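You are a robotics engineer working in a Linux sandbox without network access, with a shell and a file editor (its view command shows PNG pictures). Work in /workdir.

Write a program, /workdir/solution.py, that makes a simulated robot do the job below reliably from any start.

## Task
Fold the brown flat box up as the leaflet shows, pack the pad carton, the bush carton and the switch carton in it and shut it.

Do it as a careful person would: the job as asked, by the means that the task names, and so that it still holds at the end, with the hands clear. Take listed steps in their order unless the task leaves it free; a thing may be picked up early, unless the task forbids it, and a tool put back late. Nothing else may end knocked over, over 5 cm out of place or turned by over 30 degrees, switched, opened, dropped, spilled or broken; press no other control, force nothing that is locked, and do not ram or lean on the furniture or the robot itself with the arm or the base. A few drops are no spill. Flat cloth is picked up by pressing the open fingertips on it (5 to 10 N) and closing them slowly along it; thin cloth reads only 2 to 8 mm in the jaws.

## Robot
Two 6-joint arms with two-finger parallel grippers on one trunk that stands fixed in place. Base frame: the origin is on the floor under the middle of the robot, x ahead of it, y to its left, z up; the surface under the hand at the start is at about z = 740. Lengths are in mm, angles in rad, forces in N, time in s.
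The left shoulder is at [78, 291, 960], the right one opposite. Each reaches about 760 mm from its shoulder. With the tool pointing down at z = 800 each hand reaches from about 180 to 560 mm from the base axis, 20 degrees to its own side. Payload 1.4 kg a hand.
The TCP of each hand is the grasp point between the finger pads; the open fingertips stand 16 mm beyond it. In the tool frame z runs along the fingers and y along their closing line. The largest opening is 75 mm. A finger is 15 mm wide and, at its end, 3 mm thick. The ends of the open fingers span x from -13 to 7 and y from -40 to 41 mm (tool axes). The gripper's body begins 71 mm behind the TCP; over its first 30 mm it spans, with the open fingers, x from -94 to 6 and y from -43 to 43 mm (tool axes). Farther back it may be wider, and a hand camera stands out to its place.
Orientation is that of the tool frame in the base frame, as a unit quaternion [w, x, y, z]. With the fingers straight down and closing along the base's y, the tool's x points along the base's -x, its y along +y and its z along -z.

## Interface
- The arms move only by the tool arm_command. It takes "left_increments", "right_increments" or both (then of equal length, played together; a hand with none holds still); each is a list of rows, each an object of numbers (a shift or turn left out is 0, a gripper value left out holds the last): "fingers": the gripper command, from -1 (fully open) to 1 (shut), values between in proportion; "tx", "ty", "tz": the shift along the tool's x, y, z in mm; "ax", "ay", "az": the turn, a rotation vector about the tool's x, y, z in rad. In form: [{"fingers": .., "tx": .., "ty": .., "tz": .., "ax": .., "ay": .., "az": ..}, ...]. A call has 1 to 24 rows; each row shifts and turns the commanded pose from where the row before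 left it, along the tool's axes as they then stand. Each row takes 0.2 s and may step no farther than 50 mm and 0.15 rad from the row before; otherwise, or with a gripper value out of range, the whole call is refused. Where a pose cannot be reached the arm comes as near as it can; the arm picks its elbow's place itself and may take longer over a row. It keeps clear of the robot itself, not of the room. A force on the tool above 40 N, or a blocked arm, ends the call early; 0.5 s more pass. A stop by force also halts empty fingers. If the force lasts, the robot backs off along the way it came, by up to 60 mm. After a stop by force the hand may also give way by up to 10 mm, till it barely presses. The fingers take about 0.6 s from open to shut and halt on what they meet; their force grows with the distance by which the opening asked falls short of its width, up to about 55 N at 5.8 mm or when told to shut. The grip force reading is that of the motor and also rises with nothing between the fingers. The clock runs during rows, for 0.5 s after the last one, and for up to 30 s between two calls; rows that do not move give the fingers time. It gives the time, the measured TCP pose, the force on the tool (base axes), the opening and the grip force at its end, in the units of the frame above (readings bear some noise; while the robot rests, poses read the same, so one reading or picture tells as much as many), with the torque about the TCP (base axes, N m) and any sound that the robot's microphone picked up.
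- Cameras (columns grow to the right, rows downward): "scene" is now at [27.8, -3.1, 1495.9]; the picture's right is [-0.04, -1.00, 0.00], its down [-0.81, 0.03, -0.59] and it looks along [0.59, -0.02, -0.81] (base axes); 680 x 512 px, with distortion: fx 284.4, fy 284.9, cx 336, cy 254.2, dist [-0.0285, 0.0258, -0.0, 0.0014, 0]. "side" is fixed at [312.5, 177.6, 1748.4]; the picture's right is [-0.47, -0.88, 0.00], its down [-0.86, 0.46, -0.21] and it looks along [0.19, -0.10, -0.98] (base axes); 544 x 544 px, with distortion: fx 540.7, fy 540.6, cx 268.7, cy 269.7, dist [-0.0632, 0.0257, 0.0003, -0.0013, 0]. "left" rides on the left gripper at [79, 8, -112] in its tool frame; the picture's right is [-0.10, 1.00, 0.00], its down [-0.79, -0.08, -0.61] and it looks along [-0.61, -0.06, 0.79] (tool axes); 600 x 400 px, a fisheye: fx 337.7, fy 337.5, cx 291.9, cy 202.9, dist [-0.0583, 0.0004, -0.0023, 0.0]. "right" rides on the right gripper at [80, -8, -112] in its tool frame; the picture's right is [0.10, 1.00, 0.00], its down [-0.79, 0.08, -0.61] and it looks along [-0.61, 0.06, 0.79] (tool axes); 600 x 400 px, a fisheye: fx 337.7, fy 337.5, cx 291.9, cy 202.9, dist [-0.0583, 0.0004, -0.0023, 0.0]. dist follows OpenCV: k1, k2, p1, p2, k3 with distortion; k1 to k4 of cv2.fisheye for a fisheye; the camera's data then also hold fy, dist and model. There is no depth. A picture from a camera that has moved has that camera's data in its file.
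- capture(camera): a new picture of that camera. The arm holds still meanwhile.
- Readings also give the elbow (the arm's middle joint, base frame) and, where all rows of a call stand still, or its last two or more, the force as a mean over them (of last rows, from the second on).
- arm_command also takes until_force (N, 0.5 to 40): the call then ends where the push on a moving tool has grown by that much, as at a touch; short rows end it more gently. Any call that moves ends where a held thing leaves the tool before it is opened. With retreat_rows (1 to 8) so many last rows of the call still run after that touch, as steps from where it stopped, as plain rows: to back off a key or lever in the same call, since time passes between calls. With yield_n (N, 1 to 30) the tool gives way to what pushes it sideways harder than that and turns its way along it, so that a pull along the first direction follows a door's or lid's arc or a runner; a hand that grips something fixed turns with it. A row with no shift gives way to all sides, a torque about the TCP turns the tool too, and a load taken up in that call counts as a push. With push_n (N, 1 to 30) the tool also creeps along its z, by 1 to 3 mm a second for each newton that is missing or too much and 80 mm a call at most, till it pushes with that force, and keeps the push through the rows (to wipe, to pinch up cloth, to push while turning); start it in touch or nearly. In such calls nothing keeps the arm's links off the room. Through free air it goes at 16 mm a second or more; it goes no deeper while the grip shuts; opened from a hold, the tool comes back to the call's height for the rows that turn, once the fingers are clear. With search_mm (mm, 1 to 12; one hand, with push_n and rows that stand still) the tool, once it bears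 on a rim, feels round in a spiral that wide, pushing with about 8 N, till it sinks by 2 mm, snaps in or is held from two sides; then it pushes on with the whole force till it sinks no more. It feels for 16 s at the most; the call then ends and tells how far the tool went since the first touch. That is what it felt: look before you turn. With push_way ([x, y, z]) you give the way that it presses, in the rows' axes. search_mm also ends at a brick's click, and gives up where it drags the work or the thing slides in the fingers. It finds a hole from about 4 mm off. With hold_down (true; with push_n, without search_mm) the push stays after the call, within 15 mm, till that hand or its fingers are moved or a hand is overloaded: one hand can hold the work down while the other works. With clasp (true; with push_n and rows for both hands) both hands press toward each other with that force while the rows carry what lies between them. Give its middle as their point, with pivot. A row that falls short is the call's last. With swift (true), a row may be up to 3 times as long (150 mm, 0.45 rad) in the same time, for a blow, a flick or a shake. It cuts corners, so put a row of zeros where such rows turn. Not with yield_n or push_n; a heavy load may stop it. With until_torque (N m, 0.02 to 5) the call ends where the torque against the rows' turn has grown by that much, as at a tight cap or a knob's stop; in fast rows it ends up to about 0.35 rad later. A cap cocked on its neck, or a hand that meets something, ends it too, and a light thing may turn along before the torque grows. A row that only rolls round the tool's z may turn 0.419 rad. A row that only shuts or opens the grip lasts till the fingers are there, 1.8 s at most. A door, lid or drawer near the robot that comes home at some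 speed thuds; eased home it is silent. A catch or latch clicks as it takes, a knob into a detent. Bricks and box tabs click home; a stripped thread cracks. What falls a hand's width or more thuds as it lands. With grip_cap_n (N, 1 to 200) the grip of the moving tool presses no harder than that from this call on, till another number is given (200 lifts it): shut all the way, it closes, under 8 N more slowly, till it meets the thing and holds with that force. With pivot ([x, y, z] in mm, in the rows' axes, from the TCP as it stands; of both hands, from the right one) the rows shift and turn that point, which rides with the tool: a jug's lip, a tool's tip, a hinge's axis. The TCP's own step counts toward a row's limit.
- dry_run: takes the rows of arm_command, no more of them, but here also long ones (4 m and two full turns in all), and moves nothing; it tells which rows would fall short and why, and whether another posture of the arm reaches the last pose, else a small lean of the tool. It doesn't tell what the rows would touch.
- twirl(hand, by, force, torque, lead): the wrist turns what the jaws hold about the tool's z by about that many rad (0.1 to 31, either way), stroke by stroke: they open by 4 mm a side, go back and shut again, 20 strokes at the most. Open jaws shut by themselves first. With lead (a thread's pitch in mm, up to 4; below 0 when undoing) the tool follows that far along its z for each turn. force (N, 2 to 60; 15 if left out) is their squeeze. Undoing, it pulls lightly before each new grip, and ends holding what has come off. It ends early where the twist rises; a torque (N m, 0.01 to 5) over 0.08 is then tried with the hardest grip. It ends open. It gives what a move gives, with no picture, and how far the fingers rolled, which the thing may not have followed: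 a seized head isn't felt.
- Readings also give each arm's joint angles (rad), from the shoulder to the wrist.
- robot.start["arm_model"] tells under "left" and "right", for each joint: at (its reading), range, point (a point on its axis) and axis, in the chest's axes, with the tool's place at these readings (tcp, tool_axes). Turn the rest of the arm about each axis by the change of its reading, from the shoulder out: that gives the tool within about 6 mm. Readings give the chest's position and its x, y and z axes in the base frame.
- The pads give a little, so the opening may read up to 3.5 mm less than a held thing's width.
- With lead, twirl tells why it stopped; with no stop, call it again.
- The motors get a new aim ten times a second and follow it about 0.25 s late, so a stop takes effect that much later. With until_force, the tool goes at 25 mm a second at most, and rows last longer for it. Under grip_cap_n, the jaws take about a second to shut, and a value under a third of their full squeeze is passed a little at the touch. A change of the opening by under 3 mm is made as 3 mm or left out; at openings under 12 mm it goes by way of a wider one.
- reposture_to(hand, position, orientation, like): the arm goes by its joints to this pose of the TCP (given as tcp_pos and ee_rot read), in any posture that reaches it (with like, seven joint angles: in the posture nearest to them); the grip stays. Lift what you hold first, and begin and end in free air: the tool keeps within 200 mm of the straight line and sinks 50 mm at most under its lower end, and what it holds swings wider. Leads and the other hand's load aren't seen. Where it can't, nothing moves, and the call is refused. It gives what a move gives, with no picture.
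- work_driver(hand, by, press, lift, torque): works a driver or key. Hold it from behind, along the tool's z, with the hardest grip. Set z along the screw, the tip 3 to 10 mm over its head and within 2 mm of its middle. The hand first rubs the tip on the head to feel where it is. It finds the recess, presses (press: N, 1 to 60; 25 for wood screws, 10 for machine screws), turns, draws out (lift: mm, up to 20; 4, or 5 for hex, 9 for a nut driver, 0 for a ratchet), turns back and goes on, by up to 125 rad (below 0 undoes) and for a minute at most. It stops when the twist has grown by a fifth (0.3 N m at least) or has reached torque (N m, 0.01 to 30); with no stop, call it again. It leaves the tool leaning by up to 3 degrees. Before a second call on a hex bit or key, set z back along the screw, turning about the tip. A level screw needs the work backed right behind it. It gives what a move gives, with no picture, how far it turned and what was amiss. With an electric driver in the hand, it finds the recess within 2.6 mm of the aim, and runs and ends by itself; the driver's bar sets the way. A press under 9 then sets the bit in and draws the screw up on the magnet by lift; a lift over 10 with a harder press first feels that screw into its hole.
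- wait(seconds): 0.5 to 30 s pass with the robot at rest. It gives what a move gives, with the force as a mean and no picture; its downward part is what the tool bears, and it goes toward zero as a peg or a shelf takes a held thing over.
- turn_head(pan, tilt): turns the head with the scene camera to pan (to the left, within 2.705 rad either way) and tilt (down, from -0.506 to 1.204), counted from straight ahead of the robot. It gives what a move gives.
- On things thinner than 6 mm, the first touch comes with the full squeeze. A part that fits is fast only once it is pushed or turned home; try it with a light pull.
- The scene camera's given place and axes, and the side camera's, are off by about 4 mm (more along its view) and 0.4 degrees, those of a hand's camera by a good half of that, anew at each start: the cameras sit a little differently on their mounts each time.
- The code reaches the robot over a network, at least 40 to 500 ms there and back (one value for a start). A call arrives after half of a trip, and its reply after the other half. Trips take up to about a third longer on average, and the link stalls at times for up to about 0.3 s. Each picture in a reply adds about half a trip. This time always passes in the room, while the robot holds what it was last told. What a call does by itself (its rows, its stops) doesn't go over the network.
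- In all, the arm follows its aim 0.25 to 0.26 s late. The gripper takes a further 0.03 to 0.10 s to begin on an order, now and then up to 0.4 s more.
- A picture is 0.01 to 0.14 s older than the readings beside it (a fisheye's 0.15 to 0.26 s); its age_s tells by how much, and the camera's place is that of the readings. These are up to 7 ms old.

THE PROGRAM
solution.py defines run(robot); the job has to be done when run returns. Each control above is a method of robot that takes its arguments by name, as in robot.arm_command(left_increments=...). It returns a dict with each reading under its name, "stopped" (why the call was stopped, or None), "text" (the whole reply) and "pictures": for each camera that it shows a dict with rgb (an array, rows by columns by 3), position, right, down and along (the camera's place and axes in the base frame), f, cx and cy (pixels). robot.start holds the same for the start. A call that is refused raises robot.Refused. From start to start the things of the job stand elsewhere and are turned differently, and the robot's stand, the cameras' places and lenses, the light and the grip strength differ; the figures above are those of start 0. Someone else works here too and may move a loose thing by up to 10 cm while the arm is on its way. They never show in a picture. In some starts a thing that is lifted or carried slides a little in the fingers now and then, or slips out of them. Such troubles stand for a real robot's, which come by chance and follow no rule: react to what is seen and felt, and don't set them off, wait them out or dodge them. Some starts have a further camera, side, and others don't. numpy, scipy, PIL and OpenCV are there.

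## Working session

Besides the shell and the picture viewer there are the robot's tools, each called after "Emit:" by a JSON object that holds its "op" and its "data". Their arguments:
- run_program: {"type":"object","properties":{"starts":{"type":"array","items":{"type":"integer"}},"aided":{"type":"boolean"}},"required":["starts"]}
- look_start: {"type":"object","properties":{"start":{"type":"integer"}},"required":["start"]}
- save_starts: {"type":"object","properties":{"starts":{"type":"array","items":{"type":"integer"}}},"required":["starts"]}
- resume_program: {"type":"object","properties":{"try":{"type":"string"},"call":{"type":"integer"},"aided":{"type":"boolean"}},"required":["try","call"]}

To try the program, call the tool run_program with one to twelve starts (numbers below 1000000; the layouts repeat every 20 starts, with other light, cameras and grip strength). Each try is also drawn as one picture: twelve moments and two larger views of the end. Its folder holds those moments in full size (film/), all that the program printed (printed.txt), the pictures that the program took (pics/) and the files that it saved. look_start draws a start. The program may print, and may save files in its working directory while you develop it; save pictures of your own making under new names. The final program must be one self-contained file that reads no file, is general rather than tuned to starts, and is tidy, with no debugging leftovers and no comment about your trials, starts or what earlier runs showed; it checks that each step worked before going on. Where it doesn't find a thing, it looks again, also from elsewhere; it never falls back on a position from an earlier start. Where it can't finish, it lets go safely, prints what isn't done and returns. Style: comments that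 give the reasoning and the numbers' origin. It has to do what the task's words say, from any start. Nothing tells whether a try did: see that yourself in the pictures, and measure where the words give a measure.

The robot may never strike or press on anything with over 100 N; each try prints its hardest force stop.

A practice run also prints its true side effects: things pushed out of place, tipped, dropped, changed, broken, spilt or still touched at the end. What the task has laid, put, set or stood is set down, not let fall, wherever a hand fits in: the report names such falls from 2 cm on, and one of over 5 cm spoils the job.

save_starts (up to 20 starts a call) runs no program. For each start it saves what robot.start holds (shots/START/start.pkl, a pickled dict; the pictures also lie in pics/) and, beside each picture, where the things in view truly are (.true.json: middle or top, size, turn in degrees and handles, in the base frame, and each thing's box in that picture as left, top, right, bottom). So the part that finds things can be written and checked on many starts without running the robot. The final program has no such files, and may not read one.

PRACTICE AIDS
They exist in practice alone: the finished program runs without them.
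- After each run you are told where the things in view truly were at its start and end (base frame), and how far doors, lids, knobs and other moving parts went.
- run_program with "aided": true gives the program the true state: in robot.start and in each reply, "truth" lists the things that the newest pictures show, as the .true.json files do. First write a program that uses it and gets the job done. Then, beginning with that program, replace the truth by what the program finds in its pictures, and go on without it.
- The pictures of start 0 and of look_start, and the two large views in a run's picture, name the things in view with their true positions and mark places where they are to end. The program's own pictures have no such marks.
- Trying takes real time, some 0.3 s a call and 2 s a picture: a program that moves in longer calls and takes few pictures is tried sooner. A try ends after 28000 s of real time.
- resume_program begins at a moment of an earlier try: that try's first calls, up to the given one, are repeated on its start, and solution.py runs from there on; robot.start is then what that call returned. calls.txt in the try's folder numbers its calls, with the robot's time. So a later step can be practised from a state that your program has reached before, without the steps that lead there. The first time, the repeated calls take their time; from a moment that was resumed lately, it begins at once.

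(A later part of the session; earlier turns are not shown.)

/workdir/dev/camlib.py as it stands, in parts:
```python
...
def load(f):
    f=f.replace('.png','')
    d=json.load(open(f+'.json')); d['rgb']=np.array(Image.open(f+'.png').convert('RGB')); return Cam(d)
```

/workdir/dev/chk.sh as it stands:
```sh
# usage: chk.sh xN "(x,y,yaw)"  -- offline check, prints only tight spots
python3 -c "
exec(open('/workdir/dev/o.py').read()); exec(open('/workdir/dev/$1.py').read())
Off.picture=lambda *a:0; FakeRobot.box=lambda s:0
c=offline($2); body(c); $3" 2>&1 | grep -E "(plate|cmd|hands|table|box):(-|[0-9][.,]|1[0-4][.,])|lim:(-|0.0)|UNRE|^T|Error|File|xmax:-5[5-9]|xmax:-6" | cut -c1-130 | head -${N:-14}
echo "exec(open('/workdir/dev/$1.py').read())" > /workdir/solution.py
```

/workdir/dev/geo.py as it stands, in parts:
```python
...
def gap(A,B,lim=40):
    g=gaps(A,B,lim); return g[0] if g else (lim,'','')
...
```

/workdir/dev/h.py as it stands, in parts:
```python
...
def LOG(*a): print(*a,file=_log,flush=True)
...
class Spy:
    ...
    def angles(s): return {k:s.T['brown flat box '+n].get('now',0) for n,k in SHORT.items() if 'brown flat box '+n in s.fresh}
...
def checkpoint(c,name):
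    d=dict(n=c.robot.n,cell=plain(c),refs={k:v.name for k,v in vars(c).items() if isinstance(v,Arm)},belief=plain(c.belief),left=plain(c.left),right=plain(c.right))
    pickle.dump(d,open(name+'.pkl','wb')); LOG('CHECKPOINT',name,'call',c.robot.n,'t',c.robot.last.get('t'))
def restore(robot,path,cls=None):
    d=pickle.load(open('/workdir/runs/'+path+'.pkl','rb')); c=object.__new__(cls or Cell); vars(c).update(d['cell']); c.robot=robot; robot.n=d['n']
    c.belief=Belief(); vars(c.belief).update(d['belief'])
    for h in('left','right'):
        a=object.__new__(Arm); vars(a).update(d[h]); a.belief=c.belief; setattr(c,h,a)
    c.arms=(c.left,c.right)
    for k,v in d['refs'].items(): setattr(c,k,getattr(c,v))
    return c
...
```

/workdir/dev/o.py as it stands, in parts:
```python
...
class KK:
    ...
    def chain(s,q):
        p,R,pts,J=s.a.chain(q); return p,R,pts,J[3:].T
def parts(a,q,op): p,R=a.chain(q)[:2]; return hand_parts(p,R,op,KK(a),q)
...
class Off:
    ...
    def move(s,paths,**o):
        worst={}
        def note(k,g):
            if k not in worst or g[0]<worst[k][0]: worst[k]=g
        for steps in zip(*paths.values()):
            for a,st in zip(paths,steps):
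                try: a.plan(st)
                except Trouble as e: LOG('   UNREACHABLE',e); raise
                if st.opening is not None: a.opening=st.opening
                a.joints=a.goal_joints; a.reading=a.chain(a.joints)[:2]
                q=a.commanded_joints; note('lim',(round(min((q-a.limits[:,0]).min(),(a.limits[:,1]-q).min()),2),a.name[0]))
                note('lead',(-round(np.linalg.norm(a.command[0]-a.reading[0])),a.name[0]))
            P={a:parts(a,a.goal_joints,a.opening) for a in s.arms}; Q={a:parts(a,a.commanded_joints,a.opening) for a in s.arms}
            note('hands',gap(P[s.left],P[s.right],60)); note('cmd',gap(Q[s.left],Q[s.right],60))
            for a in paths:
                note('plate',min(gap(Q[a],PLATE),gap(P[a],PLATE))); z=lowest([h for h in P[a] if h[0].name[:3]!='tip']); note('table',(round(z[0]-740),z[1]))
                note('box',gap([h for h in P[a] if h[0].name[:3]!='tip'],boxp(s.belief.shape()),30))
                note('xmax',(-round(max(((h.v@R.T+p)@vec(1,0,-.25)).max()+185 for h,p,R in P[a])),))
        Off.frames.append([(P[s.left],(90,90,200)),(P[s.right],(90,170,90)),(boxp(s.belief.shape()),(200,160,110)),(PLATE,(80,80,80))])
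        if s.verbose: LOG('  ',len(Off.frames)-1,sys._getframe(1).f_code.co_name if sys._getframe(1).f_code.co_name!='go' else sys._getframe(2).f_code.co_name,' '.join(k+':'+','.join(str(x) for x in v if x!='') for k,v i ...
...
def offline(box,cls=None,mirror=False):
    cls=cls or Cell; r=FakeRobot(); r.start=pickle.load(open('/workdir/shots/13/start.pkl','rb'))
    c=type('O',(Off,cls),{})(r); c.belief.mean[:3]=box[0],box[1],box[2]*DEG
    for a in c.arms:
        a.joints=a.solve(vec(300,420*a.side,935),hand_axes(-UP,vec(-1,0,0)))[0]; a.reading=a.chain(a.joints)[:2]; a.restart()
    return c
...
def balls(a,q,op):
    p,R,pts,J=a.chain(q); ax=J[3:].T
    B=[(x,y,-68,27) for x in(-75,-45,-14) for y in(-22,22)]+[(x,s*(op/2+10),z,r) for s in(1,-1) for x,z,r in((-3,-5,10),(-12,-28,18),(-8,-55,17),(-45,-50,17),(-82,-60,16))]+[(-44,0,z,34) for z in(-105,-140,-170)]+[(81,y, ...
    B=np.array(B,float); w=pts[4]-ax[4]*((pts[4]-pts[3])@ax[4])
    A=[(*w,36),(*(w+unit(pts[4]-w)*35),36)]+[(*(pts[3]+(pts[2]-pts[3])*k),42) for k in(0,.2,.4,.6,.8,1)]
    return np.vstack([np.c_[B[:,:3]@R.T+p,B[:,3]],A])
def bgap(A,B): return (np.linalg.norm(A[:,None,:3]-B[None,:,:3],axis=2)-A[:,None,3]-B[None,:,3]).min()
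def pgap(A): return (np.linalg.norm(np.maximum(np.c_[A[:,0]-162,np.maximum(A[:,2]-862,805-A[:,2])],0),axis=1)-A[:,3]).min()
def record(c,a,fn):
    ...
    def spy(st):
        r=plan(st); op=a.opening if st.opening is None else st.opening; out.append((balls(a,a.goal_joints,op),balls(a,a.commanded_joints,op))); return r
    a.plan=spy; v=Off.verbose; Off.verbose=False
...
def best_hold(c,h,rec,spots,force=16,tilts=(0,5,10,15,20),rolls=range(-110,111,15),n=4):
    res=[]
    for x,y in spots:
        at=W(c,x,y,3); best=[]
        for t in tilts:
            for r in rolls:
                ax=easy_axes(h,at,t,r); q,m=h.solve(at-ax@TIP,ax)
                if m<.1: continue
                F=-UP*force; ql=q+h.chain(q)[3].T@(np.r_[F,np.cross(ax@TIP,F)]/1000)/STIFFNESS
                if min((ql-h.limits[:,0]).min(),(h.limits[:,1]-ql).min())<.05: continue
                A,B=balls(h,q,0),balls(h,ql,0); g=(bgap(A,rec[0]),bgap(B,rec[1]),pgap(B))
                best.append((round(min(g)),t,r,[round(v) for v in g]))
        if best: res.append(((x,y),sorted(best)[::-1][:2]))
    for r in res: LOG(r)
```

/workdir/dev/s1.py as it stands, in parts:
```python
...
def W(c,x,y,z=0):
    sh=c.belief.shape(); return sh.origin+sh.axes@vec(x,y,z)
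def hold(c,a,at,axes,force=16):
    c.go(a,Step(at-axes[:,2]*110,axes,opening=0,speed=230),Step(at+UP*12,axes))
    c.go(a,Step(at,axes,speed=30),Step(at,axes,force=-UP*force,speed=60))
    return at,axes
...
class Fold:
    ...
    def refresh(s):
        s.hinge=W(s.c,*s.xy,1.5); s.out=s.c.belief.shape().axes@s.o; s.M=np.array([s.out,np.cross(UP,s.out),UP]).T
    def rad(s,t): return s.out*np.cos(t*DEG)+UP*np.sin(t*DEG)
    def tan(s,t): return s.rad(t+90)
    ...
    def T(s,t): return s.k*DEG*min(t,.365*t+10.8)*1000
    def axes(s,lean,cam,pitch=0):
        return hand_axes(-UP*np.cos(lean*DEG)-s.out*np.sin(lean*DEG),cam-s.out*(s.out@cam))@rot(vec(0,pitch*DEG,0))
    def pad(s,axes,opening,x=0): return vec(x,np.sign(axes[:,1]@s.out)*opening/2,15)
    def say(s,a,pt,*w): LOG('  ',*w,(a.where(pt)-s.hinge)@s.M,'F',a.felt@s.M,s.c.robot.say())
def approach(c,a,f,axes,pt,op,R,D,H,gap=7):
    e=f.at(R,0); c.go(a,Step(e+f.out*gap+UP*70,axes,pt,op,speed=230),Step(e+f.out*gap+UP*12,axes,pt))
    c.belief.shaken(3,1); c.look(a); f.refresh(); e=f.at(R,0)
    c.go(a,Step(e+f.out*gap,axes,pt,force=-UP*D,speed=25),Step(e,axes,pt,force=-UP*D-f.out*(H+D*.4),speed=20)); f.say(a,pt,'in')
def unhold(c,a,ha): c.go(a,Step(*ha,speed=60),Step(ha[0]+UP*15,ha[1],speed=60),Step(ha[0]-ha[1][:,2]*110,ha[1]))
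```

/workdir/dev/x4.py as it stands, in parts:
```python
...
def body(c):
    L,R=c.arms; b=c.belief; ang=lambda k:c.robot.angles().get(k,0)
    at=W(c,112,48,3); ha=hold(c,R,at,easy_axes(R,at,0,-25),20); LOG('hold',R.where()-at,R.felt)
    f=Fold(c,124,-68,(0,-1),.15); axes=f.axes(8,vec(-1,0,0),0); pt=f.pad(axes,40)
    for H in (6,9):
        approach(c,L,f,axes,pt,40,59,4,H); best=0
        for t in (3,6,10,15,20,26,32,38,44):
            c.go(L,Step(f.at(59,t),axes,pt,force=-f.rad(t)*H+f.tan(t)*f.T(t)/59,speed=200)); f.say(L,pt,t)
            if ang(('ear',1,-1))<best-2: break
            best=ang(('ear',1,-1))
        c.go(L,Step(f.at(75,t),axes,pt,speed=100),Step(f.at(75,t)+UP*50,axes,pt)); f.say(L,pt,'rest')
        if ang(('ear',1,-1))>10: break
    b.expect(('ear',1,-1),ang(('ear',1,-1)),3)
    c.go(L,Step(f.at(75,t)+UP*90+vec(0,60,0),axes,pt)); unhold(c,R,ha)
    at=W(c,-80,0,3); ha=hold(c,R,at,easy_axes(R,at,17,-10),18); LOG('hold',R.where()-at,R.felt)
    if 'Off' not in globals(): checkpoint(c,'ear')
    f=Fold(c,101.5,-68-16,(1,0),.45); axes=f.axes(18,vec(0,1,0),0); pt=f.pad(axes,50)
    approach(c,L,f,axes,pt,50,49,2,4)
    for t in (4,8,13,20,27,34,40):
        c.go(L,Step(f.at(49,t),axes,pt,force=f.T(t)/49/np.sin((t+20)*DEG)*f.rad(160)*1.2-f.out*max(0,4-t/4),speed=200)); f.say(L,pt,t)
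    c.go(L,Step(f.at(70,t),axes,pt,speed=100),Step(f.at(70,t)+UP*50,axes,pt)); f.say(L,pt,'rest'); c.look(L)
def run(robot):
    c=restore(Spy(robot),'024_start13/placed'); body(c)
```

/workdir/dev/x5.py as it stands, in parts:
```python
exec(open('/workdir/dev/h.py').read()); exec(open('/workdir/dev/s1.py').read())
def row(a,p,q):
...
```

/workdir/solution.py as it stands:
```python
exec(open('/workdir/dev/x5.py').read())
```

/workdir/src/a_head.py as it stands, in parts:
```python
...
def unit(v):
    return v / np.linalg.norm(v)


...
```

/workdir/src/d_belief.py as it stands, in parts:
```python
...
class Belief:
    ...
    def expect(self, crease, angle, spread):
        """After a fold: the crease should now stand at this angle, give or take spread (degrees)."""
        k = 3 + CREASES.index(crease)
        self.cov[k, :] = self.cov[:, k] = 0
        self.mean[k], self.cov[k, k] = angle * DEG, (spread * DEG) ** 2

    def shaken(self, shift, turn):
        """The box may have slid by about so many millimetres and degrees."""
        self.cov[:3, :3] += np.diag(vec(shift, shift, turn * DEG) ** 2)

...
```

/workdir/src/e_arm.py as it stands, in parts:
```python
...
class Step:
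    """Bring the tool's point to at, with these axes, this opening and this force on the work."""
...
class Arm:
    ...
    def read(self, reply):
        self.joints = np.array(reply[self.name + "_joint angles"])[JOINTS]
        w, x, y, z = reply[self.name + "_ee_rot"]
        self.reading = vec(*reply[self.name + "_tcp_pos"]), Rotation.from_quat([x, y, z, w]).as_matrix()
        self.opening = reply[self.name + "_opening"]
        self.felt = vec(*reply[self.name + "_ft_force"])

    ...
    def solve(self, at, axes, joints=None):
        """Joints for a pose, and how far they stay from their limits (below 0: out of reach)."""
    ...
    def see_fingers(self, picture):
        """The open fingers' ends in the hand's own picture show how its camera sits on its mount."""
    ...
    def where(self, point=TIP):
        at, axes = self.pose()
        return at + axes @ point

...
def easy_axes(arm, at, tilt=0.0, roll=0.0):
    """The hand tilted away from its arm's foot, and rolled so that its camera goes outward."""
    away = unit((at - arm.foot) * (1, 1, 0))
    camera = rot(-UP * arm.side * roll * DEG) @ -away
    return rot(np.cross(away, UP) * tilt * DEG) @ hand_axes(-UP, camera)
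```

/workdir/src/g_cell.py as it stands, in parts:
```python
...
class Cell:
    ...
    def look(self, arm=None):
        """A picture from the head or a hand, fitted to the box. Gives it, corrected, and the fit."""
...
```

Emit:
{"op": "run_program", "data": {"starts": [13], "aided": true}}

```text
start 13: the program ran to its end; ended at 84 s after 153 calls; force stops 0; side effects: none; picture: runs/027_start13/film.png
truly, at the start (base frame, mm): brown flat box middle [374.0, 34.0, 741.0], turned 172.0 degrees; pad carton middle [377.0, 341.0, 748.0], turned -11.0 degrees; brown flat box inside top [374.0, 32.0, 743.0], turned 172.0 degrees; bush carton middle [601.0, -307.0, 750.0], turned 54.0 degrees; switch carton middle [410.0, -372.0, 751.0], turned -56.0 degrees; brown flat box lid flap middle [335.0, -240.0, 741.0], turned to 0.0 degrees (shut 90.0, open 0.0); brown flat box lid middle [348.0, -153.0, 741.0], turned to -0.0 degrees (shut 90.0, open 0.0); brown flat box right side middle [248.0, 52.0, 741.0], turned to 0.0 degrees (shut 90.0, open 0.0); brown flat box right lid wing middle [232.0, -140.0, 741.0], turned to 0.0 degrees (shut 90.0, open 0.0); brown flat box right front ear middle [262.0, 148.0, 741.0], turned to -0.0 degrees (shut 90.0, open 0.0); brown flat box left lid wing middle [462.0, -173.0, 741.0], turned to 0.0 degrees (shut 90.0, open 0.0); brown flat box right back ear middle [235.0, -44.0, 741.0], turned to 0.0 degrees (shut 90.0, open 0.0); brown flat box back wall middle [360.0, -62.0, 741.0], turned to -0.0 degrees (shut 90.0, open 0.0); brown flat box front wall middle [388.0, 130.0, 741.0], turned to -0.0 degrees (shut 90.0, open 0.0); brown flat box wall top middle [392.0, 159.0, 741.0], turned to -0.0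 degrees (shut 90.0, open 0.0); brown flat box inner wall middle [396.0, 187.0, 741.0], turned to -0.0 degrees (shut 90.0, open 0.0)
truly, at the end (base frame, mm): brown flat box middle [395.0, 27.0, 742.0], turned 175.0 degrees; pad carton middle [377.0, 341.0, 748.0], turned -11.0 degrees; brown flat box inside top [395.0, 25.0, 743.0], turned 175.0 degrees; bush carton middle [601.0, -307.0, 750.0], turned 54.0 degrees; switch carton middle [410.0, -372.0, 751.0], turned -56.0 degrees; brown flat box lid flap middle [372.0, -249.0, 742.0], turned to 0.0 degrees (shut 90.0, open 0.0); brown flat box inner wall middle [408.0, 181.0, 742.0], turned to 0.0 degrees (shut 90.0, open 0.0); brown flat box right lid wing middle [263.0, -155.0, 742.0], turned to 0.2 degrees (shut 90.0, open 0.0); brown flat box lid middle [379.0, -162.0, 741.0], turned to 0.0 degrees (shut 90.0, open 0.0); brown flat box right front ear middle [277.0, 134.0, 742.0], turned to 0.0 degrees (shut 90.0, open 0.0); brown flat box wall top middle [406.0, 152.0, 742.0], turned to 0.2 degrees (shut 90.0, open 0.0); brown flat box front wall middle [404.0, 123.0, 741.0], turned to 0.0 degrees (shut 90.0, open 0.0); brown flat box left lid wing middle [495.0, -175.0, 742.0], turned to 0.2 degrees (shut 90.0, open 0.0); brown flat box back wall middle [387.0, -70.0, 742.0], turned to -0.0 degrees (shut 90.0, open 0.0); brown flat box right back ear middle [261.0, -59.0, 742.0], turned to 0.0 degrees (shut 90.0, open 0.0); brown flat box left front ear middle [530.0, 113.0, 742.0], turned to 0.0 degrees (shut 90.0, open 0.0)
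truly, parts that move: brown flat box lid flap turns from 90 (shut) to 0 (open) degrees: 0 at the start, 0 to 0 on the way, 0 at the end; brown flat box lid turns from 90 (shut) to 0 (open) degrees: -0 at the start, -0 to -0 on the way, 0 at the end; brown flat box right side turns from 90 (shut) to 0 (open) degrees: 0 at the start, 0 to 0 on the way, 0 at the end; brown flat box right lid wing turns from 90 (shut) to 0 (open) degrees: 0 at the start, 0 to 0.2 on the way, 0.2 at the end; brown flat box right front ear turns from 90 (shut) to 0 (open) degrees: -0 at the start, -0 to -0 on the way, 0 at the end; brown flat box left lid wing turns from 90 (shut) to 0 (open) degrees: 0 at the start, 0 to 0.2 on the way, 0.2 at the end; brown flat box right back ear turns from 90 (shut) to 0 (open) degrees: 0 at the start, 0 to 0 on the way, 0 at the end; brown flat box back wall turns from 90 (shut) to 0 (open) degrees: -0 at the start, -0 to -0 on the way, -0 at the end
```

```bash
cd /workdir; cat $(ls -d runs/* | tail -1)/log.txt
```

```text
left corr [-4.1  3.6 -0.7] (174, 256) [-0.1  1.8  1.2]
left corr [-1.7 -1.6  0. ] (128, 186) [-0.2  1.5  1.5]
left corr [-0.3  5.4 -2.9] (105, 168) [-0.1  1.5  1.5]
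left corr [-1.5 -3.6 -0.1] (154, 201) [-0.3  1.6  1.5]
left corr [-0.1 -1.5 -0.9] (92, 138) [-0.4  1.5  1.6]
left corr [ 0.1 -0.4 -0. ] (62, 131) [-0.4  1.5  1.5]
left corr [2.1 0.9 0.4] (108, 172) [-0.5  1.4  1.7]
right corr [-4.8  8.7 -1.5] (139, 222) [ 0.4  0.9 -4.8]
right corr [-2.2  1.2  2.4] (111, 187) [ 0.4  0.5 -4.9]
right corr [ 1.6  0.6 -4.2] (108, 178) [ 0.5  0.7 -5.1]
right corr [-2.7  1.9 -0.7] (135, 199) [ 0.7  0.8 -5.1]
right corr [ 0.4  1.3 -0.3] (103, 175) [ 0.7  0.7 -5.3]
right corr [-0.7 -0.7 -0.1] (92, 153) [ 0.6  0.6 -5.3]
right corr [ 2.3  0.5 -0.2] (118, 209) [ 0.6  0.8 -5.3]
#38 box [394, 27, 742] 174.0 t0  [392.1  31.1] 174.87041602129906
#42 box [395, 27, 742] 175.0 t0  [393.5  29.6] 175.45273160271054
CHECKPOINT placed call 43 t 74.4
left hand would fall short: row 14, 15, 16, 17, 18, 19, 20, 21, 22, 23 (row 14: the arm would meet the other arm; short by 6.0 mm and 0.0 rad; another posture of the arm reaches the last pose)
```

```bash
cd /workdir; cat > /tmp/t.py <<'E'
exec(open('/workdir/dev/o.py').read())
import re
c=offline((400,30,180)); L,R=c.arms
D=pickle.load(open('/workdir/runs/027_start13/dry.pkl','rb')); out=[]; S=[]
for p,Rr,P,Rl,t in D:
    m=re.search(r'left hand would fall short: row (\d+).*?row \d+: the arm would meet the other arm; short by ([\d.]+)',t)
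    if not m or 'right hand would' in t: continue
    k=int(m.group(1))-2
    if k<1: continue
    q=P[k]+unit(P[0]-P[1])*float(m.group(2)); qr=R.solve(p,Rr)[0]; ql=L.solve(q,Rl)[0]
    g=gap(parts(L,ql,0),parts(R,qr,0),100); out.append(g); S.append((ql,qr))
pickle.dump(S,open('/workdir/dev/bound.pkl','wb'))
print(len(out),' '.join('%d:%s/%s'%g for g in sorted(out)))
E
python3 /tmp/t.py
```

```text
103 -27:cam/motor -26:cam/motor -25:cam/motor -22:cam/motor -21:cam/motor -20:cam/motor -17:cam/body -17:cam/motor -16:cam/tail- -16:cam/arm -16:cam/body -15:cam/body -15:cam/motor -14:body/tail+ -14:cam/body -14:motor/body -14:body/body -14:body/body -14:body/gear -14:body/body -14:cam/cam -14:body/body -14:body/body -14:body/body -14:body/body -13:cam/motor -13:cam/body -13:motor/cam -13:body/body -13:tail+/body -13:body/body -13:body/body -13:cam/stalk -12:body/body -12:body/body -12:cam/arm -11:body/cam -10:body/body -10:body/body -9:body/tail+ -9:body/body -8:body/body -8:body/gear -8:body/tail+ -7:body/tail+ -6:body/tail+ -6:gear/body -6:motor/cam -6:tail-/body -5:body/tail+ -5:cam/cam -4:body/body -4:body/body -3:body/body -3:body/body -3:body/body -2:cam/cam -2:body/body -1:body/body -1:body/gear -1:tail+/body -1:body/body 0:cam/arm 0:body/gear 1:body/gear 1:body/body 2:body/body 2:body/body 2:body/body 3:arm/body 3:body/body 3:body/body 4:body/tail+ 5:gear/body 5:body/body 5:cam/arm 5:body/body 6:body/body 8:motor/body 9:body/body 9:mid-/body 10:tail+/body 10:body/gear 11:cam/arm 12:body/body 12:body/body 13:body/body 13:body/motor 13:body/gear 14:body/body 17:gear/body 18:body/body 19:body/body 19:body/tail- 20:body/body 23:body/arm 23:body/body 30:body/gear 33:body/arm 34:arm/arm 34:body/body 35:arm/arm 42:motor/arm
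```

```bash
cd /workdir; cat > /tmp/t.py <<'E'
exec(open('/workdir/dev/o.py').read())
from scipy.optimize import least_squares
c=offline((400,30,180)); L,R=c.arms
S=pickle.load(open('/workdir/dev/bound.pkl','rb'))
def geo(a,q):
    p,Rm,pts,J=a.chain(q); ax=J[3:].T; w=pts[4]-ax[4]*((pts[4]-pts[3])@ax[4]); return p,Rm,pts,w
G=[(geo(L,a),geo(R,b)) for a,b in S]
p,Rm,pts,w=G[0][0]; print((pts-p)@Rm,(w-p)@Rm)
def B(g,v):
    p,Rm,pts,w=g; H=v[:-3].reshape(-1,3)
    o=[np.c_[np.outer(H[:,0],Rm[:,0])+np.outer(H[:,1],Rm[:,2])+p,H[:,2]]]
    o.append([(*pts[4],v[-3]),(*pts[3],v[-2])]+[(*(pts[3]+(pts[2]-pts[3])*k),v[-1]) for k in(.25,.5,.75)])
    return np.vstack(o)
res=lambda v:np.array([bgap(B(a,v),B(b,v)) for a,b in G])
rng=np.random.default_rng(0); best=[]
for n in(2,3,4,5):
  for it in range(4):
    v0=np.r_[np.array([(-44+rng.normal()*25,z,50) for z in np.linspace(-40,-150,n)]).ravel(),50,50,50]
    r=least_squares(res,v0,loss='soft_l1',f_scale=2,max_nfev=40); best.append((np.abs(r.fun).mean(),n,r.x,np.sort(r.fun)[[0,3,-4,-1]]))
for b in sorted(best,key=lambda b:b[0])[:5]: print(round(b[0],1),*b[1:])
E
python3 /tmp/t.py
```

```text
[[ 234.1 -211.7 -220.5]
 [ 205.9 -193.4 -251.2]
 [  57.6  -99.7 -448.6]
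 [ -47.1   -4.1 -240.1]
 [ -75.8   23.6 -166.3]
 [ -44.     0.  -130.9]] [ -44.    -0.  -166.3]
4.7 5 [   7.9  -13.8   33.5    3.7  -50.6   18.    86.  -110.     7.8  -33.  -114.2   19.4  -45.9 -190.3   50.9   48.2   63.4   22.4] [-12.2  -8.9  15.6  24.1]
4.8 5 [   7.9  -13.8   33.5   15.1  -83.6   -1.5   86.1 -110.2    7.6  -49.2 -134.7   17.9  -45.  -190.3   51.5   48.2   63.4   18.6] [-13.5  -8.9  15.6  24.2]
5.0 4 [ -29.5  -53.     0.5   86.2 -110.5    7.1  -43.7 -125.5   14.4  -45.1 -189.9   51.1   48.5   62.7    6.9] [-13.4  -9.6  19.   23.5]
5.1 5 [  -5.5  -39.     8.3  -28.2  -64.1   14.6  -16.3 -125.1  -15.6   77.1  -98.9   19.8  -44.8 -185.4   50.8   48.4   62.4   14.1] [-21.9 -10.4  14.5  23.7]
5.1 4 [ -42.4  -35.4   27.8  -41.8  -86.3   31.7  -40.8 -153.9   44.8   90.6 -120.5   -0.    48.4   64.4   22.2] [-13.6  -9.4  19.1  24.8]
```

```bash
cd /workdir; python3 - <<'E'
s=open('dev/o.py').read()
s=s.replace("note('cmd',gap(Q[s.left],Q[s.right],60))","note('cmd',(round(bgap(rballs(s.left,s.left.commanded_joints),rballs(s.right,s.right.commanded_joints))),))")
s=s.replace("def bgap(","""def rballs(a,q):
    p,R,pts,J=a.chain(q); B=np.array([(-45,0,-190,53),(-42,0,-140,42),(-42,0,-86,38),(-25,0,-45,38),(0,0,-10,30),(86,0,-112,14)],float)
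    return np.vstack([np.c_[B[:,:3]@R.T+p,B[:,3]],[(*pts[4],52),(*pts[3],66)]+[(*(pts[3]+(pts[2]-pts[3])*k),45) for k in(.25,.5,.75)]])
def bgap(""")
s=s.replace("balls(a,a.commanded_joints,op)))","rballs(a,a.commanded_joints)))").replace("bgap(B,rec[1]),pgap(B))","bgap(rballs(h,ql),rec[1]),pgap(B))")
open('dev/o.py','w').write(s)
s=open('dev/x4.py').read()
s=s.replace("at=W(c,112,48,3); ha=hold(c,R,at,easy_axes(R,at,0,-25),20)","at=W(c,120,100,3); ha=hold(c,R,at,easy_axes(R,at,0,10),20)").replace('024_start13','027_start13')
open('dev/x4.py','w').write(s)
E
sed -i 's/(plate|cmd|hands|table|box):(-|\[0-9\]\[.,\]|1\[0-4\]\[.,\])/(plate|cmd|hands|table|box):(-|[0-9]([., ]|$)|1[0-2]([., ]|$))/' dev/chk.sh; sh dev/chk.sh x4 "(395,27,175)"
```

```text
(no output)
```

Emit:
{"op": "resume_program", "data": {"try": "027_start13", "call": 43, "aided": true}}

```text
start 13: the program ran to its end; ended at 116 s after 31 calls; force stops 0; side effects: kit box is still touched; picture: runs/028_start13/film.png
truly, at the start (base frame, mm): brown flat box middle [374.0, 34.0, 741.0], turned 172.0 degrees; pad carton middle [377.0, 341.0, 748.0], turned -11.0 degrees; brown flat box inside top [374.0, 32.0, 743.0], turned 172.0 degrees; bush carton middle [601.0, -307.0, 750.0], turned 54.0 degrees; switch carton middle [410.0, -372.0, 751.0], turned -56.0 degrees; brown flat box lid flap middle [335.0, -240.0, 741.0], turned to 0.0 degrees (shut 90.0, open 0.0); brown flat box lid middle [348.0, -153.0, 741.0], turned to -0.0 degrees (shut 90.0, open 0.0); brown flat box right side middle [248.0, 52.0, 741.0], turned to 0.0 degrees (shut 90.0, open 0.0); brown flat box right lid wing middle [232.0, -140.0, 741.0], turned to 0.0 degrees (shut 90.0, open 0.0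); brown flat box right front ear middle [262.0, 148.0, 741.0], turned to -0.0 degrees (shut 90.0, open 0.0); brown flat box left lid wing middle [462.0, -173.0, 741.0], turned to 0.0 degrees (shut 90.0, open 0.0); brown flat box right back ear middle [235.0, -44.0, 741.0], turned to 0.0 degrees (shut 90.0, open 0.0); brown flat box back wall middle [360.0, -62.0, 741.0], turned to -0.0 degrees (shut 90.0, open 0.0); brown flat box front wall middle [388.0, 130.0, 741.0], turned to -0.0 degrees (shut 90.0, open 0.0); brown flat box wall top middle [392.0, 159.0, 741.0], turned to -0.0 degrees (shut 90.0, open 0.0); brown flat box inner wall middle [396.0, 187.0, 741.0], turned to -0.0 degrees (shut 90.0, open 0.0)
truly, at the end (base frame, mm): brown flat box middle [397.0, 27.0, 741.0], turned 174.0 degrees; pad carton middle [377.0, 341.0, 748.0], turned -11.0 degrees; brown flat box inside top [397.0, 26.0, 743.0], turned 174.0 degrees; bush carton middle [601.0, -307.0, 750.0], turned 54.0 degrees; switch carton middle [410.0, -372.0, 751.0], turned -56.0 degrees; brown flat box left side middle [524.0, 15.0, 741.0], turned to 0.1 degrees (shut 90.0, open 0.0); brown flat box left back ear middle [514.0, -82.0, 742.0], turned to 0.1 degrees (shut 90.0, open 0.0); brown flat box right front ear middle [280.0, 136.0, 749.0], turned to 14.5 degrees (shut 90.0, open 0.0); brown flat box left front ear middle [533.0, 112.0, 742.0], turned to 0.0 degrees (shut 90.0, open 0.0); brown flat box back wall middle [387.0, -70.0, 741.0], turned to 0.1 degrees (shut 90.0, open 0.0); brown flat box front wall middle [407.0, 124.0, 742.0], turned to 0.3 degrees (shut 90.0, open 0.0); brown flat box right side middle [271.0, 40.0, 742.0], turned to 1.0 degrees (shut 90.0, open 0.0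); brown flat box wall top middle [410.0, 153.0, 742.0], turned to 0.2 degrees (shut 90.0, open 0.0); brown flat box inner wall middle [412.0, 181.0, 742.0], turned to 0.0 degrees (shut 90.0, open 0.0); brown flat box left lid wing middle [494.0, -176.0, 742.0], turned to 0.2 degrees (shut 90.0, open 0.0); brown flat box lid middle [378.0, -161.0, 742.0], turned to -0.1 degrees (shut 90.0, open 0.0)
truly, parts that move: brown flat box lid flap turns from 90 (shut) to 0 (open) degrees: 0 at the start, 0 to 0 on the way, 0 at the end; brown flat box lid turns from 90 (shut) to 0 (open) degrees: -0 at the start, -0.1 to -0 on the way, -0.1 at the end; brown flat box right side turns from 90 (shut) to 0 (open) degrees: 0 at the start, 0 to 4.8 on the way, 1 at the end; brown flat box right lid wing turns from 90 (shut) to 0 (open) degrees: 0 at the start, 0 to 0.2 on the way, 0.2 at the end; brown flat box right front ear turns from 90 (shut) to 0 (open) degrees: -0 at the start, -0.1 to 36.1 on the way, 14.5 at the end; brown flat box left lid wing turns from 90 (shut) to 0 (open) degrees: 0 at the start, 0 to 0.2 on the way, 0.2 at the end; brown flat box right back ear turns from 90 (shut) to 0 (open) degrees: 0 at the start, -0.1 to 0.1 on the way, 0.1 at the end; brown flat box back wall turns from 90 (shut) to 0 (open) degrees: -0 at the start, -0 to 0.1 on the way, 0.1 at the end
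```

```bash
cd /workdir; cat $(ls -d runs/* | tail -1)/log.txt
```

```text
hold [-1.8 -1.1  0.5] [ 0.1 -0.2 24.6]
   in [56.   6.1  1.7] F [8.9 2.8 8.9] #48 box [395, 26, 742] 175.0 t0 
   3 [56.5  6.2  2.2] F [ 5.8  1.1 -0.2] #49 box [395, 26, 742] 175.0 t0 
   6 [56.5  6.   2.7] F [ 6.2 -0.4 -2. ] #50 box [395, 26, 742] 175.0 t0 
   10 [56.6  6.4  6.9] F [ 5.7  1.  -0.3] #51 box [395, 26, 742] 175.0 t0 e+-=4
   15 [56.   6.4 11.4] F [ 5.7  0.9 -0.6] #52 box [395, 26, 742] 175.0 t0 e+-=9
   20 [55.2  6.2 16.3] F [ 5.6 -1.  -1.6] #53 box [396, 26, 741] 175.0 t0 e+-=14
   26 [53.5  6.7 23.2] F [6.4 1.8 0.5] #54 box [396, 26, 741] 175.0 t0 e+-=21
   32 [51.3  6.7 27.4] F [6.7 0.8 1.2] #55 box [396, 26, 741] 175.0 t0 e+-=25
   38 [48.8  6.7 32.5] F [6.5 0.2 0.8] #56 box [396, 26, 741] 175.0 t0 e+-=31
   44 [45.9  7.  37.1] F [6.9 1.4 2.2] #57 box [396, 26, 741] 175.0 t0 e+-=36
   rest [56.3  1.7 98.9] F [-0.1  0.2 -2.4] #58 box [396, 26, 742] 175.0 t0 e+-=12
hold [-3.1  0.2 -0. ] [-0.5  0.2 22. ]
CHECKPOINT ear call 62 t 103.0
   in [57.1 -2.6  2.2] F [11.4 -1.5 12.2] #65 box [396, 26, 741] 175.0 t0 e+-=12
   4 [46.1  0.6  5. ] F [ 4.1 -2.4 -1.2] #66 box [396, 26, 741] 175.0 t0 e+-=12
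   8 [45.5  0.1  6. ] F [ 5.9  0.  -1.7] #67 box [396, 26, 741] 175.0 t0 s+=1 e+-=13
   13 [44.6 -1.1  9. ] F [ 5.   0.2 -3. ] #68 box [397, 27, 741] 175.0 t0 s+=5 e+-=14
   20 [21.9  9.4 24.9] F [-0.1  0.3 -1.2] #69 box [397, 27, 741] 174.0 t0 s+=1 e+-=14
   27 [13.9 13.3 31.1] F [ 1.7 -0.3 -0.8] #70 box [397, 27, 741] 174.0 t0 s+=1 e+-=14
   34 [10.4 14.1 37. ] F [-0.1  0.5 -1.3] #71 box [397, 27, 741] 174.0 t0 s+=1 e+-=14
   40 [ 5.9 14.  42.1] F [ 1.  -0.4 -0.6] #72 box [397, 27, 741] 174.0 t0 s+=1 e+-=14
   rest [54.1 -2.3 92.9] F [ 0.2 -1.5 -1.5] #73 box [397, 27, 741] 174.0 t0 s+=1 e+-=14
```

```bash
cd /workdir; python3 - <<'E'
s=open('dev/s1.py').read()
i=s.index('def approach'); j=s.index('def unhold')
s=s[:i]+'''def approach(c,a,f,axes,pt,op,R,D,H,gap=6):
    e=f.at(R,0); c.go(a,Step(e+f.out*gap+UP*70,axes,pt,op,speed=230),Step(e+f.out*gap+UP*12,axes,pt))
    c.belief.shaken(3,1); c.look(a); f.refresh(); e=f.at(R,0)
    c.go(a,Step(e+f.out*gap-UP,axes,pt,force=-UP*4,speed=25)); dz=(a.where(pt)-e)[2]; f.hinge=f.hinge+UP*dz; e=f.at(R,0); f.say(a,pt,'touch dz %.1f'%dz)
    c.go(a,Step(e+f.out*gap,axes,pt,force=-UP*D-f.out*2,speed=25),Step(e,axes,pt,force=-UP*D-f.out*(H+D*.4),speed=20)); f.say(a,pt,'in')
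'''+s[j:]
open('dev/s1.py','w').write(s)
E
cat > dev/x4.py <<'E'
if 'Off' not in globals(): exec(open('/workdir/dev/h.py').read())
exec(open('/workdir/dev/s1.py').read())
def body(c):
    L,R=c.arms; b=c.belief; ang=lambda k:c.robot.angles().get(k,0)
    at=W(c,120,100,3); ha=hold(c,R,at,easy_axes(R,at,0,10),18); LOG('hold',R.where()-at,R.felt)
    f=Fold(c,124,-68,(0,-1),.12); axes=f.axes(8,vec(-1,0,0),0); pt=f.pad(axes,40); H=6
    approach(c,L,f,axes,pt,40,59,2,H)
    c.go(L,*[Step(f.at(59,t),axes,pt,force=-f.rad(t)*H*(1-t/120)+f.tan(t)*f.T(t)/59,speed=200) for t in (3,8,15,23,31,39,47,55,60)]); f.say(L,pt,60); t=60
    c.go(L,Step(f.at(75,t),axes,pt,speed=100),Step(f.at(75,t)+UP*40,axes,pt)); f.say(L,pt,'rest')
    b.expect(('ear',1,-1),ang(('ear',1,-1)),3)
    c.go(L,Step(f.at(75,t)+UP*90+vec(0,60,0),axes,pt)); unhold(c,R,ha)
    at=W(c,-80,0,3); ha=hold(c,R,at,easy_axes(R,at,17,-10),18); LOG('hold',R.where()-at,R.felt)
    if 'Off' not in globals(): checkpoint(c,'ear')
    f=Fold(c,101.5,-68-19,(1,0),.4); axes=f.axes(18,vec(0,1,0),0); pt=f.pad(axes,50)
    approach(c,L,f,axes,pt,50,48,1,5)
    for t in (2,5,9,14,20,27,34,40,46):
        c.go(L,Step(f.at(48,t),axes,pt,force=f.T(t)/49*f.tan(t)-f.rad(t)*5*(1-t/70),speed=200)); f.say(L,pt,t)
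    c.go(L,Step(f.at(70,t),axes,pt,speed=100),Step(f.at(70,t)+UP*50,axes,pt)); f.say(L,pt,'rest')
    if ang(('side',1))<8 and 'Off' not in globals(): return
    b.expect(('side',1),ang(('side',1)),3); b.expect(('ear',1,-1),ang(('ear',1,-1)),3)
    if 'Off' not in globals(): checkpoint(c,'side')
    f=Fold(c,101.5,-45,(1,0),.4); axes=f.axes(15,vec(0,1,0),0); pt=f.pad(axes,50); t0=max(10,ang(('side',1)))
    c.go(L,Step(f.at(62,0)+UP*60,axes,pt),Step(f.at(62,0)+UP*5,axes,pt)); c.look(L)
    low=lambda t:f.at(51,t)-UP*10-f.out*2.7
    for t in (t0,30,45,60,75):
        c.go(L,Step(low(t),axes,pt,force=f.T(t)/51/np.sin((t+10)*DEG)*f.rad(170)*(.5 if t==t0 else 1),speed=100)); f.say(L,pt,t)
    for t in (90,105,120,135,145,150):
        c.go(L,Step(f.at(39,t),axes,pt,force=f.T(t)/39*f.tan(t),speed=100)); f.say(L,pt,t)
    c.go(L,*[Step(f.at(42,t),axes,pt,force=f.T(150)/39*f.tan(t)*max(0,t-100)/50,speed=100) for t in (135,120,105,90,70)],Step(f.at(42,70)+f.out*10+UP*50,axes,pt)); f.say(L,pt,'rest')
    c.look(L)
def run(robot):
    c=restore(Spy(robot),'027_start13/placed'); body(c)
E
sh dev/chk.sh x4 "(395,27,175)"
```

```text
   29 body hands:17.0,tail+,cam cmd:6
   30 body lead:-53,l hands:10.0,body,cam cmd:-5
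   31 body lead:-54,l hands:5.7,tail+,cam cmd:-10
   32 body lead:-52,l hands:0.3,tail+,cam cmd:-13
   33 body lead:-41,l hands:-4.5,tail+,cam cmd:-17
   34 body hands:-7.2,tail+,cam cmd:-18
   35 body hands:-8.4,tail+,cam cmd:-17
   36 body hands:-5.5,tail+,cam cmd:-10
```

Emit:
{"op": "resume_program", "data": {"try": "027_start13", "call": 43, "aided": true}}

```text
start 13: the program ran to its end; ended at 114 s after 26 calls; force stops 0; side effects: kit box is still touched; picture: runs/029_start13/film.png
truly, at the start (base frame, mm): brown flat box middle [374.0, 34.0, 741.0], turned 172.0 degrees; pad carton middle [377.0, 341.0, 748.0], turned -11.0 degrees; brown flat box inside top [374.0, 32.0, 743.0], turned 172.0 degrees; bush carton middle [601.0, -307.0, 750.0], turned 54.0 degrees; switch carton middle [410.0, -372.0, 751.0], turned -56.0 degrees; brown flat box lid flap middle [335.0, -240.0, 741.0], turned to 0.0 degrees (shut 90.0, open 0.0); brown flat box lid middle [348.0, -153.0, 741.0], turned to -0.0 degrees (shut 90.0, open 0.0); brown flat box right side middle [248.0, 52.0, 741.0], turned to 0.0 degrees (shut 90.0, open 0.0); brown flat box right lid wing middle [232.0, -140.0, 741.0], turned to 0.0 degrees (shut 90.0, open 0.0); brown flat box right front ear middle [262.0, 148.0, 741.0], turned to -0.0 degrees (shut 90.0, open 0.0); brown flat box left lid wing middle [462.0, -173.0, 741.0], turned to 0.0 degrees (shut 90.0, open 0.0); brown flat box right back ear middle [235.0, -44.0, 741.0], turned to 0.0 degrees (shut 90.0, open 0.0); brown flat box back wall middle [360.0, -62.0, 741.0], turned to -0.0 degrees (shut 90.0, open 0.0); brown flat box front wall middle [388.0, 130.0, 741.0], turned to -0.0 degrees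 (shut 90.0, open 0.0); brown flat box wall top middle [392.0, 159.0, 741.0], turned to -0.0 degrees (shut 90.0, open 0.0); brown flat box inner wall middle [396.0, 187.0, 741.0], turned to -0.0 degrees (shut 90.0, open 0.0)
truly, at the end (base frame, mm): brown flat box middle [398.0, 29.0, 741.0], turned 173.0 degrees; pad carton middle [377.0, 341.0, 748.0], turned -11.0 degrees; brown flat box inside top [398.0, 28.0, 743.0], turned 173.0 degrees; bush carton middle [601.0, -307.0, 750.0], turned 54.0 degrees; switch carton middle [410.0, -372.0, 751.0], turned -56.0 degrees; brown flat box left side middle [524.0, 15.0, 742.0], turned to 1.3 degrees (shut 90.0, open 0.0); brown flat box left back ear middle [513.0, -82.0, 742.0], turned to 0.1 degrees (shut 90.0, open 0.0); brown flat box right front ear middle [283.0, 138.0, 755.0], turned to 25.2 degrees (shut 90.0, open 0.0); brown flat box left front ear middle [536.0, 111.0, 742.0], turned to 0.0 degrees (shut 90.0, open 0.0); brown flat box back wall middle [387.0, -67.0, 742.0], turned to 0.4 degrees (shut 90.0, open 0.0); brown flat box front wall middle [409.0, 126.0, 742.0], turned to 0.0 degrees (shut 90.0, open 0.0); brown flat box right side middle [272.0, 44.0, 742.0], turned to 1.7 degrees (shut 90.0, open 0.0); brown flat box wall top middle [413.0, 155.0, 742.0], turned to 0.1 degrees (shut 90.0, open 0.0); brown flat box inner wall middle [416.0, 183.0, 742.0], turned to 0.0 degrees (shut 90.0, open 0.0); brown flat box left lid wing middle [491.0, -175.0, 742.0], turned to 0.5 degrees (shut 90.0, open 0.0); brown flat box lid middle [376.0, -159.0, 742.0], turned to -0.5 degrees (shut 90.0, open 0.0)
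truly, parts that move: brown flat box lid flap turns from 90 (shut) to 0 (open) degrees: 0 at the start, 0 to 0 on the way, 0 at the end; brown flat box lid turns from 90 (shut) to 0 (open) degrees: -0 at the start, -0.5 to -0 on the way, -0.5 at the end; brown flat box right side turns from 90 (shut) to 0 (open) degrees: 0 at the start, 0 to 16.6 on the way, 1.7 at the end; brown flat box right lid wing turns from 90 (shut) to 0 (open) degrees: 0 at the start, 0 to 0.2 on the way, 0.2 at the end; brown flat box right front ear turns from 90 (shut) to 0 (open) degrees: -0 at the start, -0 to 57.5 on the way, 25.2 at the end; brown flat box left lid wing turns from 90 (shut) to 0 (open) degrees: 0 at the start, 0 to 0.5 on the way, 0.5 at the end; brown flat box right back ear turns from 90 (shut) to 0 (open) degrees: 0 at the start, -0.1 to 0.1 on the way, 0.1 at the end; brown flat box back wall turns from 90 (shut) to 0 (open) degrees: -0 at the start, -0 to 0.7 on the way, 0.4 at the end
```

```bash
cd /workdir; sed 's/box \[39[0-9], 2[0-9], 74.\] 17[45].0 t0//' $(ls -d runs/* | tail -1)/log.txt
```

```text
hold [-1.4  0.7  0.6] [-1.6 -2.  20.9]
   touch dz 2.2 [67.1  7.4 -1.5] F [ 1.1  3.5 10.6] #48  
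   in [56.3  4.6 -0.4] F [8.7 3.3 5. ] #49  
   60 [31.9  5.3 49.7] F [1.4 0.5 0.1] #50  e+-=58
   rest [ 41.2   1.2 102.2] F [-0.1 -0.6 -1.6] #51  e+-=25
hold [-3.1  0.1  0.4] [-0.4  0.3 20.7]
CHECKPOINT ear call 55 t 98.4
   touch dz 2.6 [59.7 -3.4 -1.5] F [ 3.9 -2.  15.9] #58  e+-=24
   in [45.7 -0.6 -0.7] F [ 8.8 -0.4  5.6] #59  e+-=16
   2 [45.8 -0.7 -0.3] F [ 6.   0.5 -1.1] #60  e+-=16
   5 [45.6 -0.5  3.1] F [ 5.9 -0.9 -0.6] #61  s+=3 e+-=22
   9 [45.6 -0.3  5.3] F [ 4.8 -0.1 -3.9] #62  s+=4 e+-=26
   14 [44.6 -0.5  9.7] F [ 4.1 -0.3 -2.7] #63  s+=8 e+-=34
   20 [43.7 -0.2 12.8] F [ 4.   1.2 -4.3] #64  s+=10 e+-=40
   27 [41.5 -1.4 17.8] F [ 4.2 -0.4 -4.8] #65  s+=14 e+-=47
   34 [40.3 -2.  22.1] F [ 3.4 -1.  -5.2] #66 box [397, 28, 743] 174.0 t1 s+=14 s-=1 e+-=49
   40 [39.1 -3.3 26.3] F [ 3.9  0.2 -3.8] #67 box [397, 28, 745] 174.0 t2 s+=15 s-=2 e+-=50
   46 [36.5 -5.4 29.7] F [ 4.4 -1.1 -4.6] #68 box [398, 29, 746] 173.0 t2 back=1 s+=17 s-=2 e+-=52
   rest [50.2 -0.5 96.9] F [ 0.2  0.7 -1.3] #69 box [398, 29, 741] 173.0 t0 s+=2 s-=1 e+-=25
```

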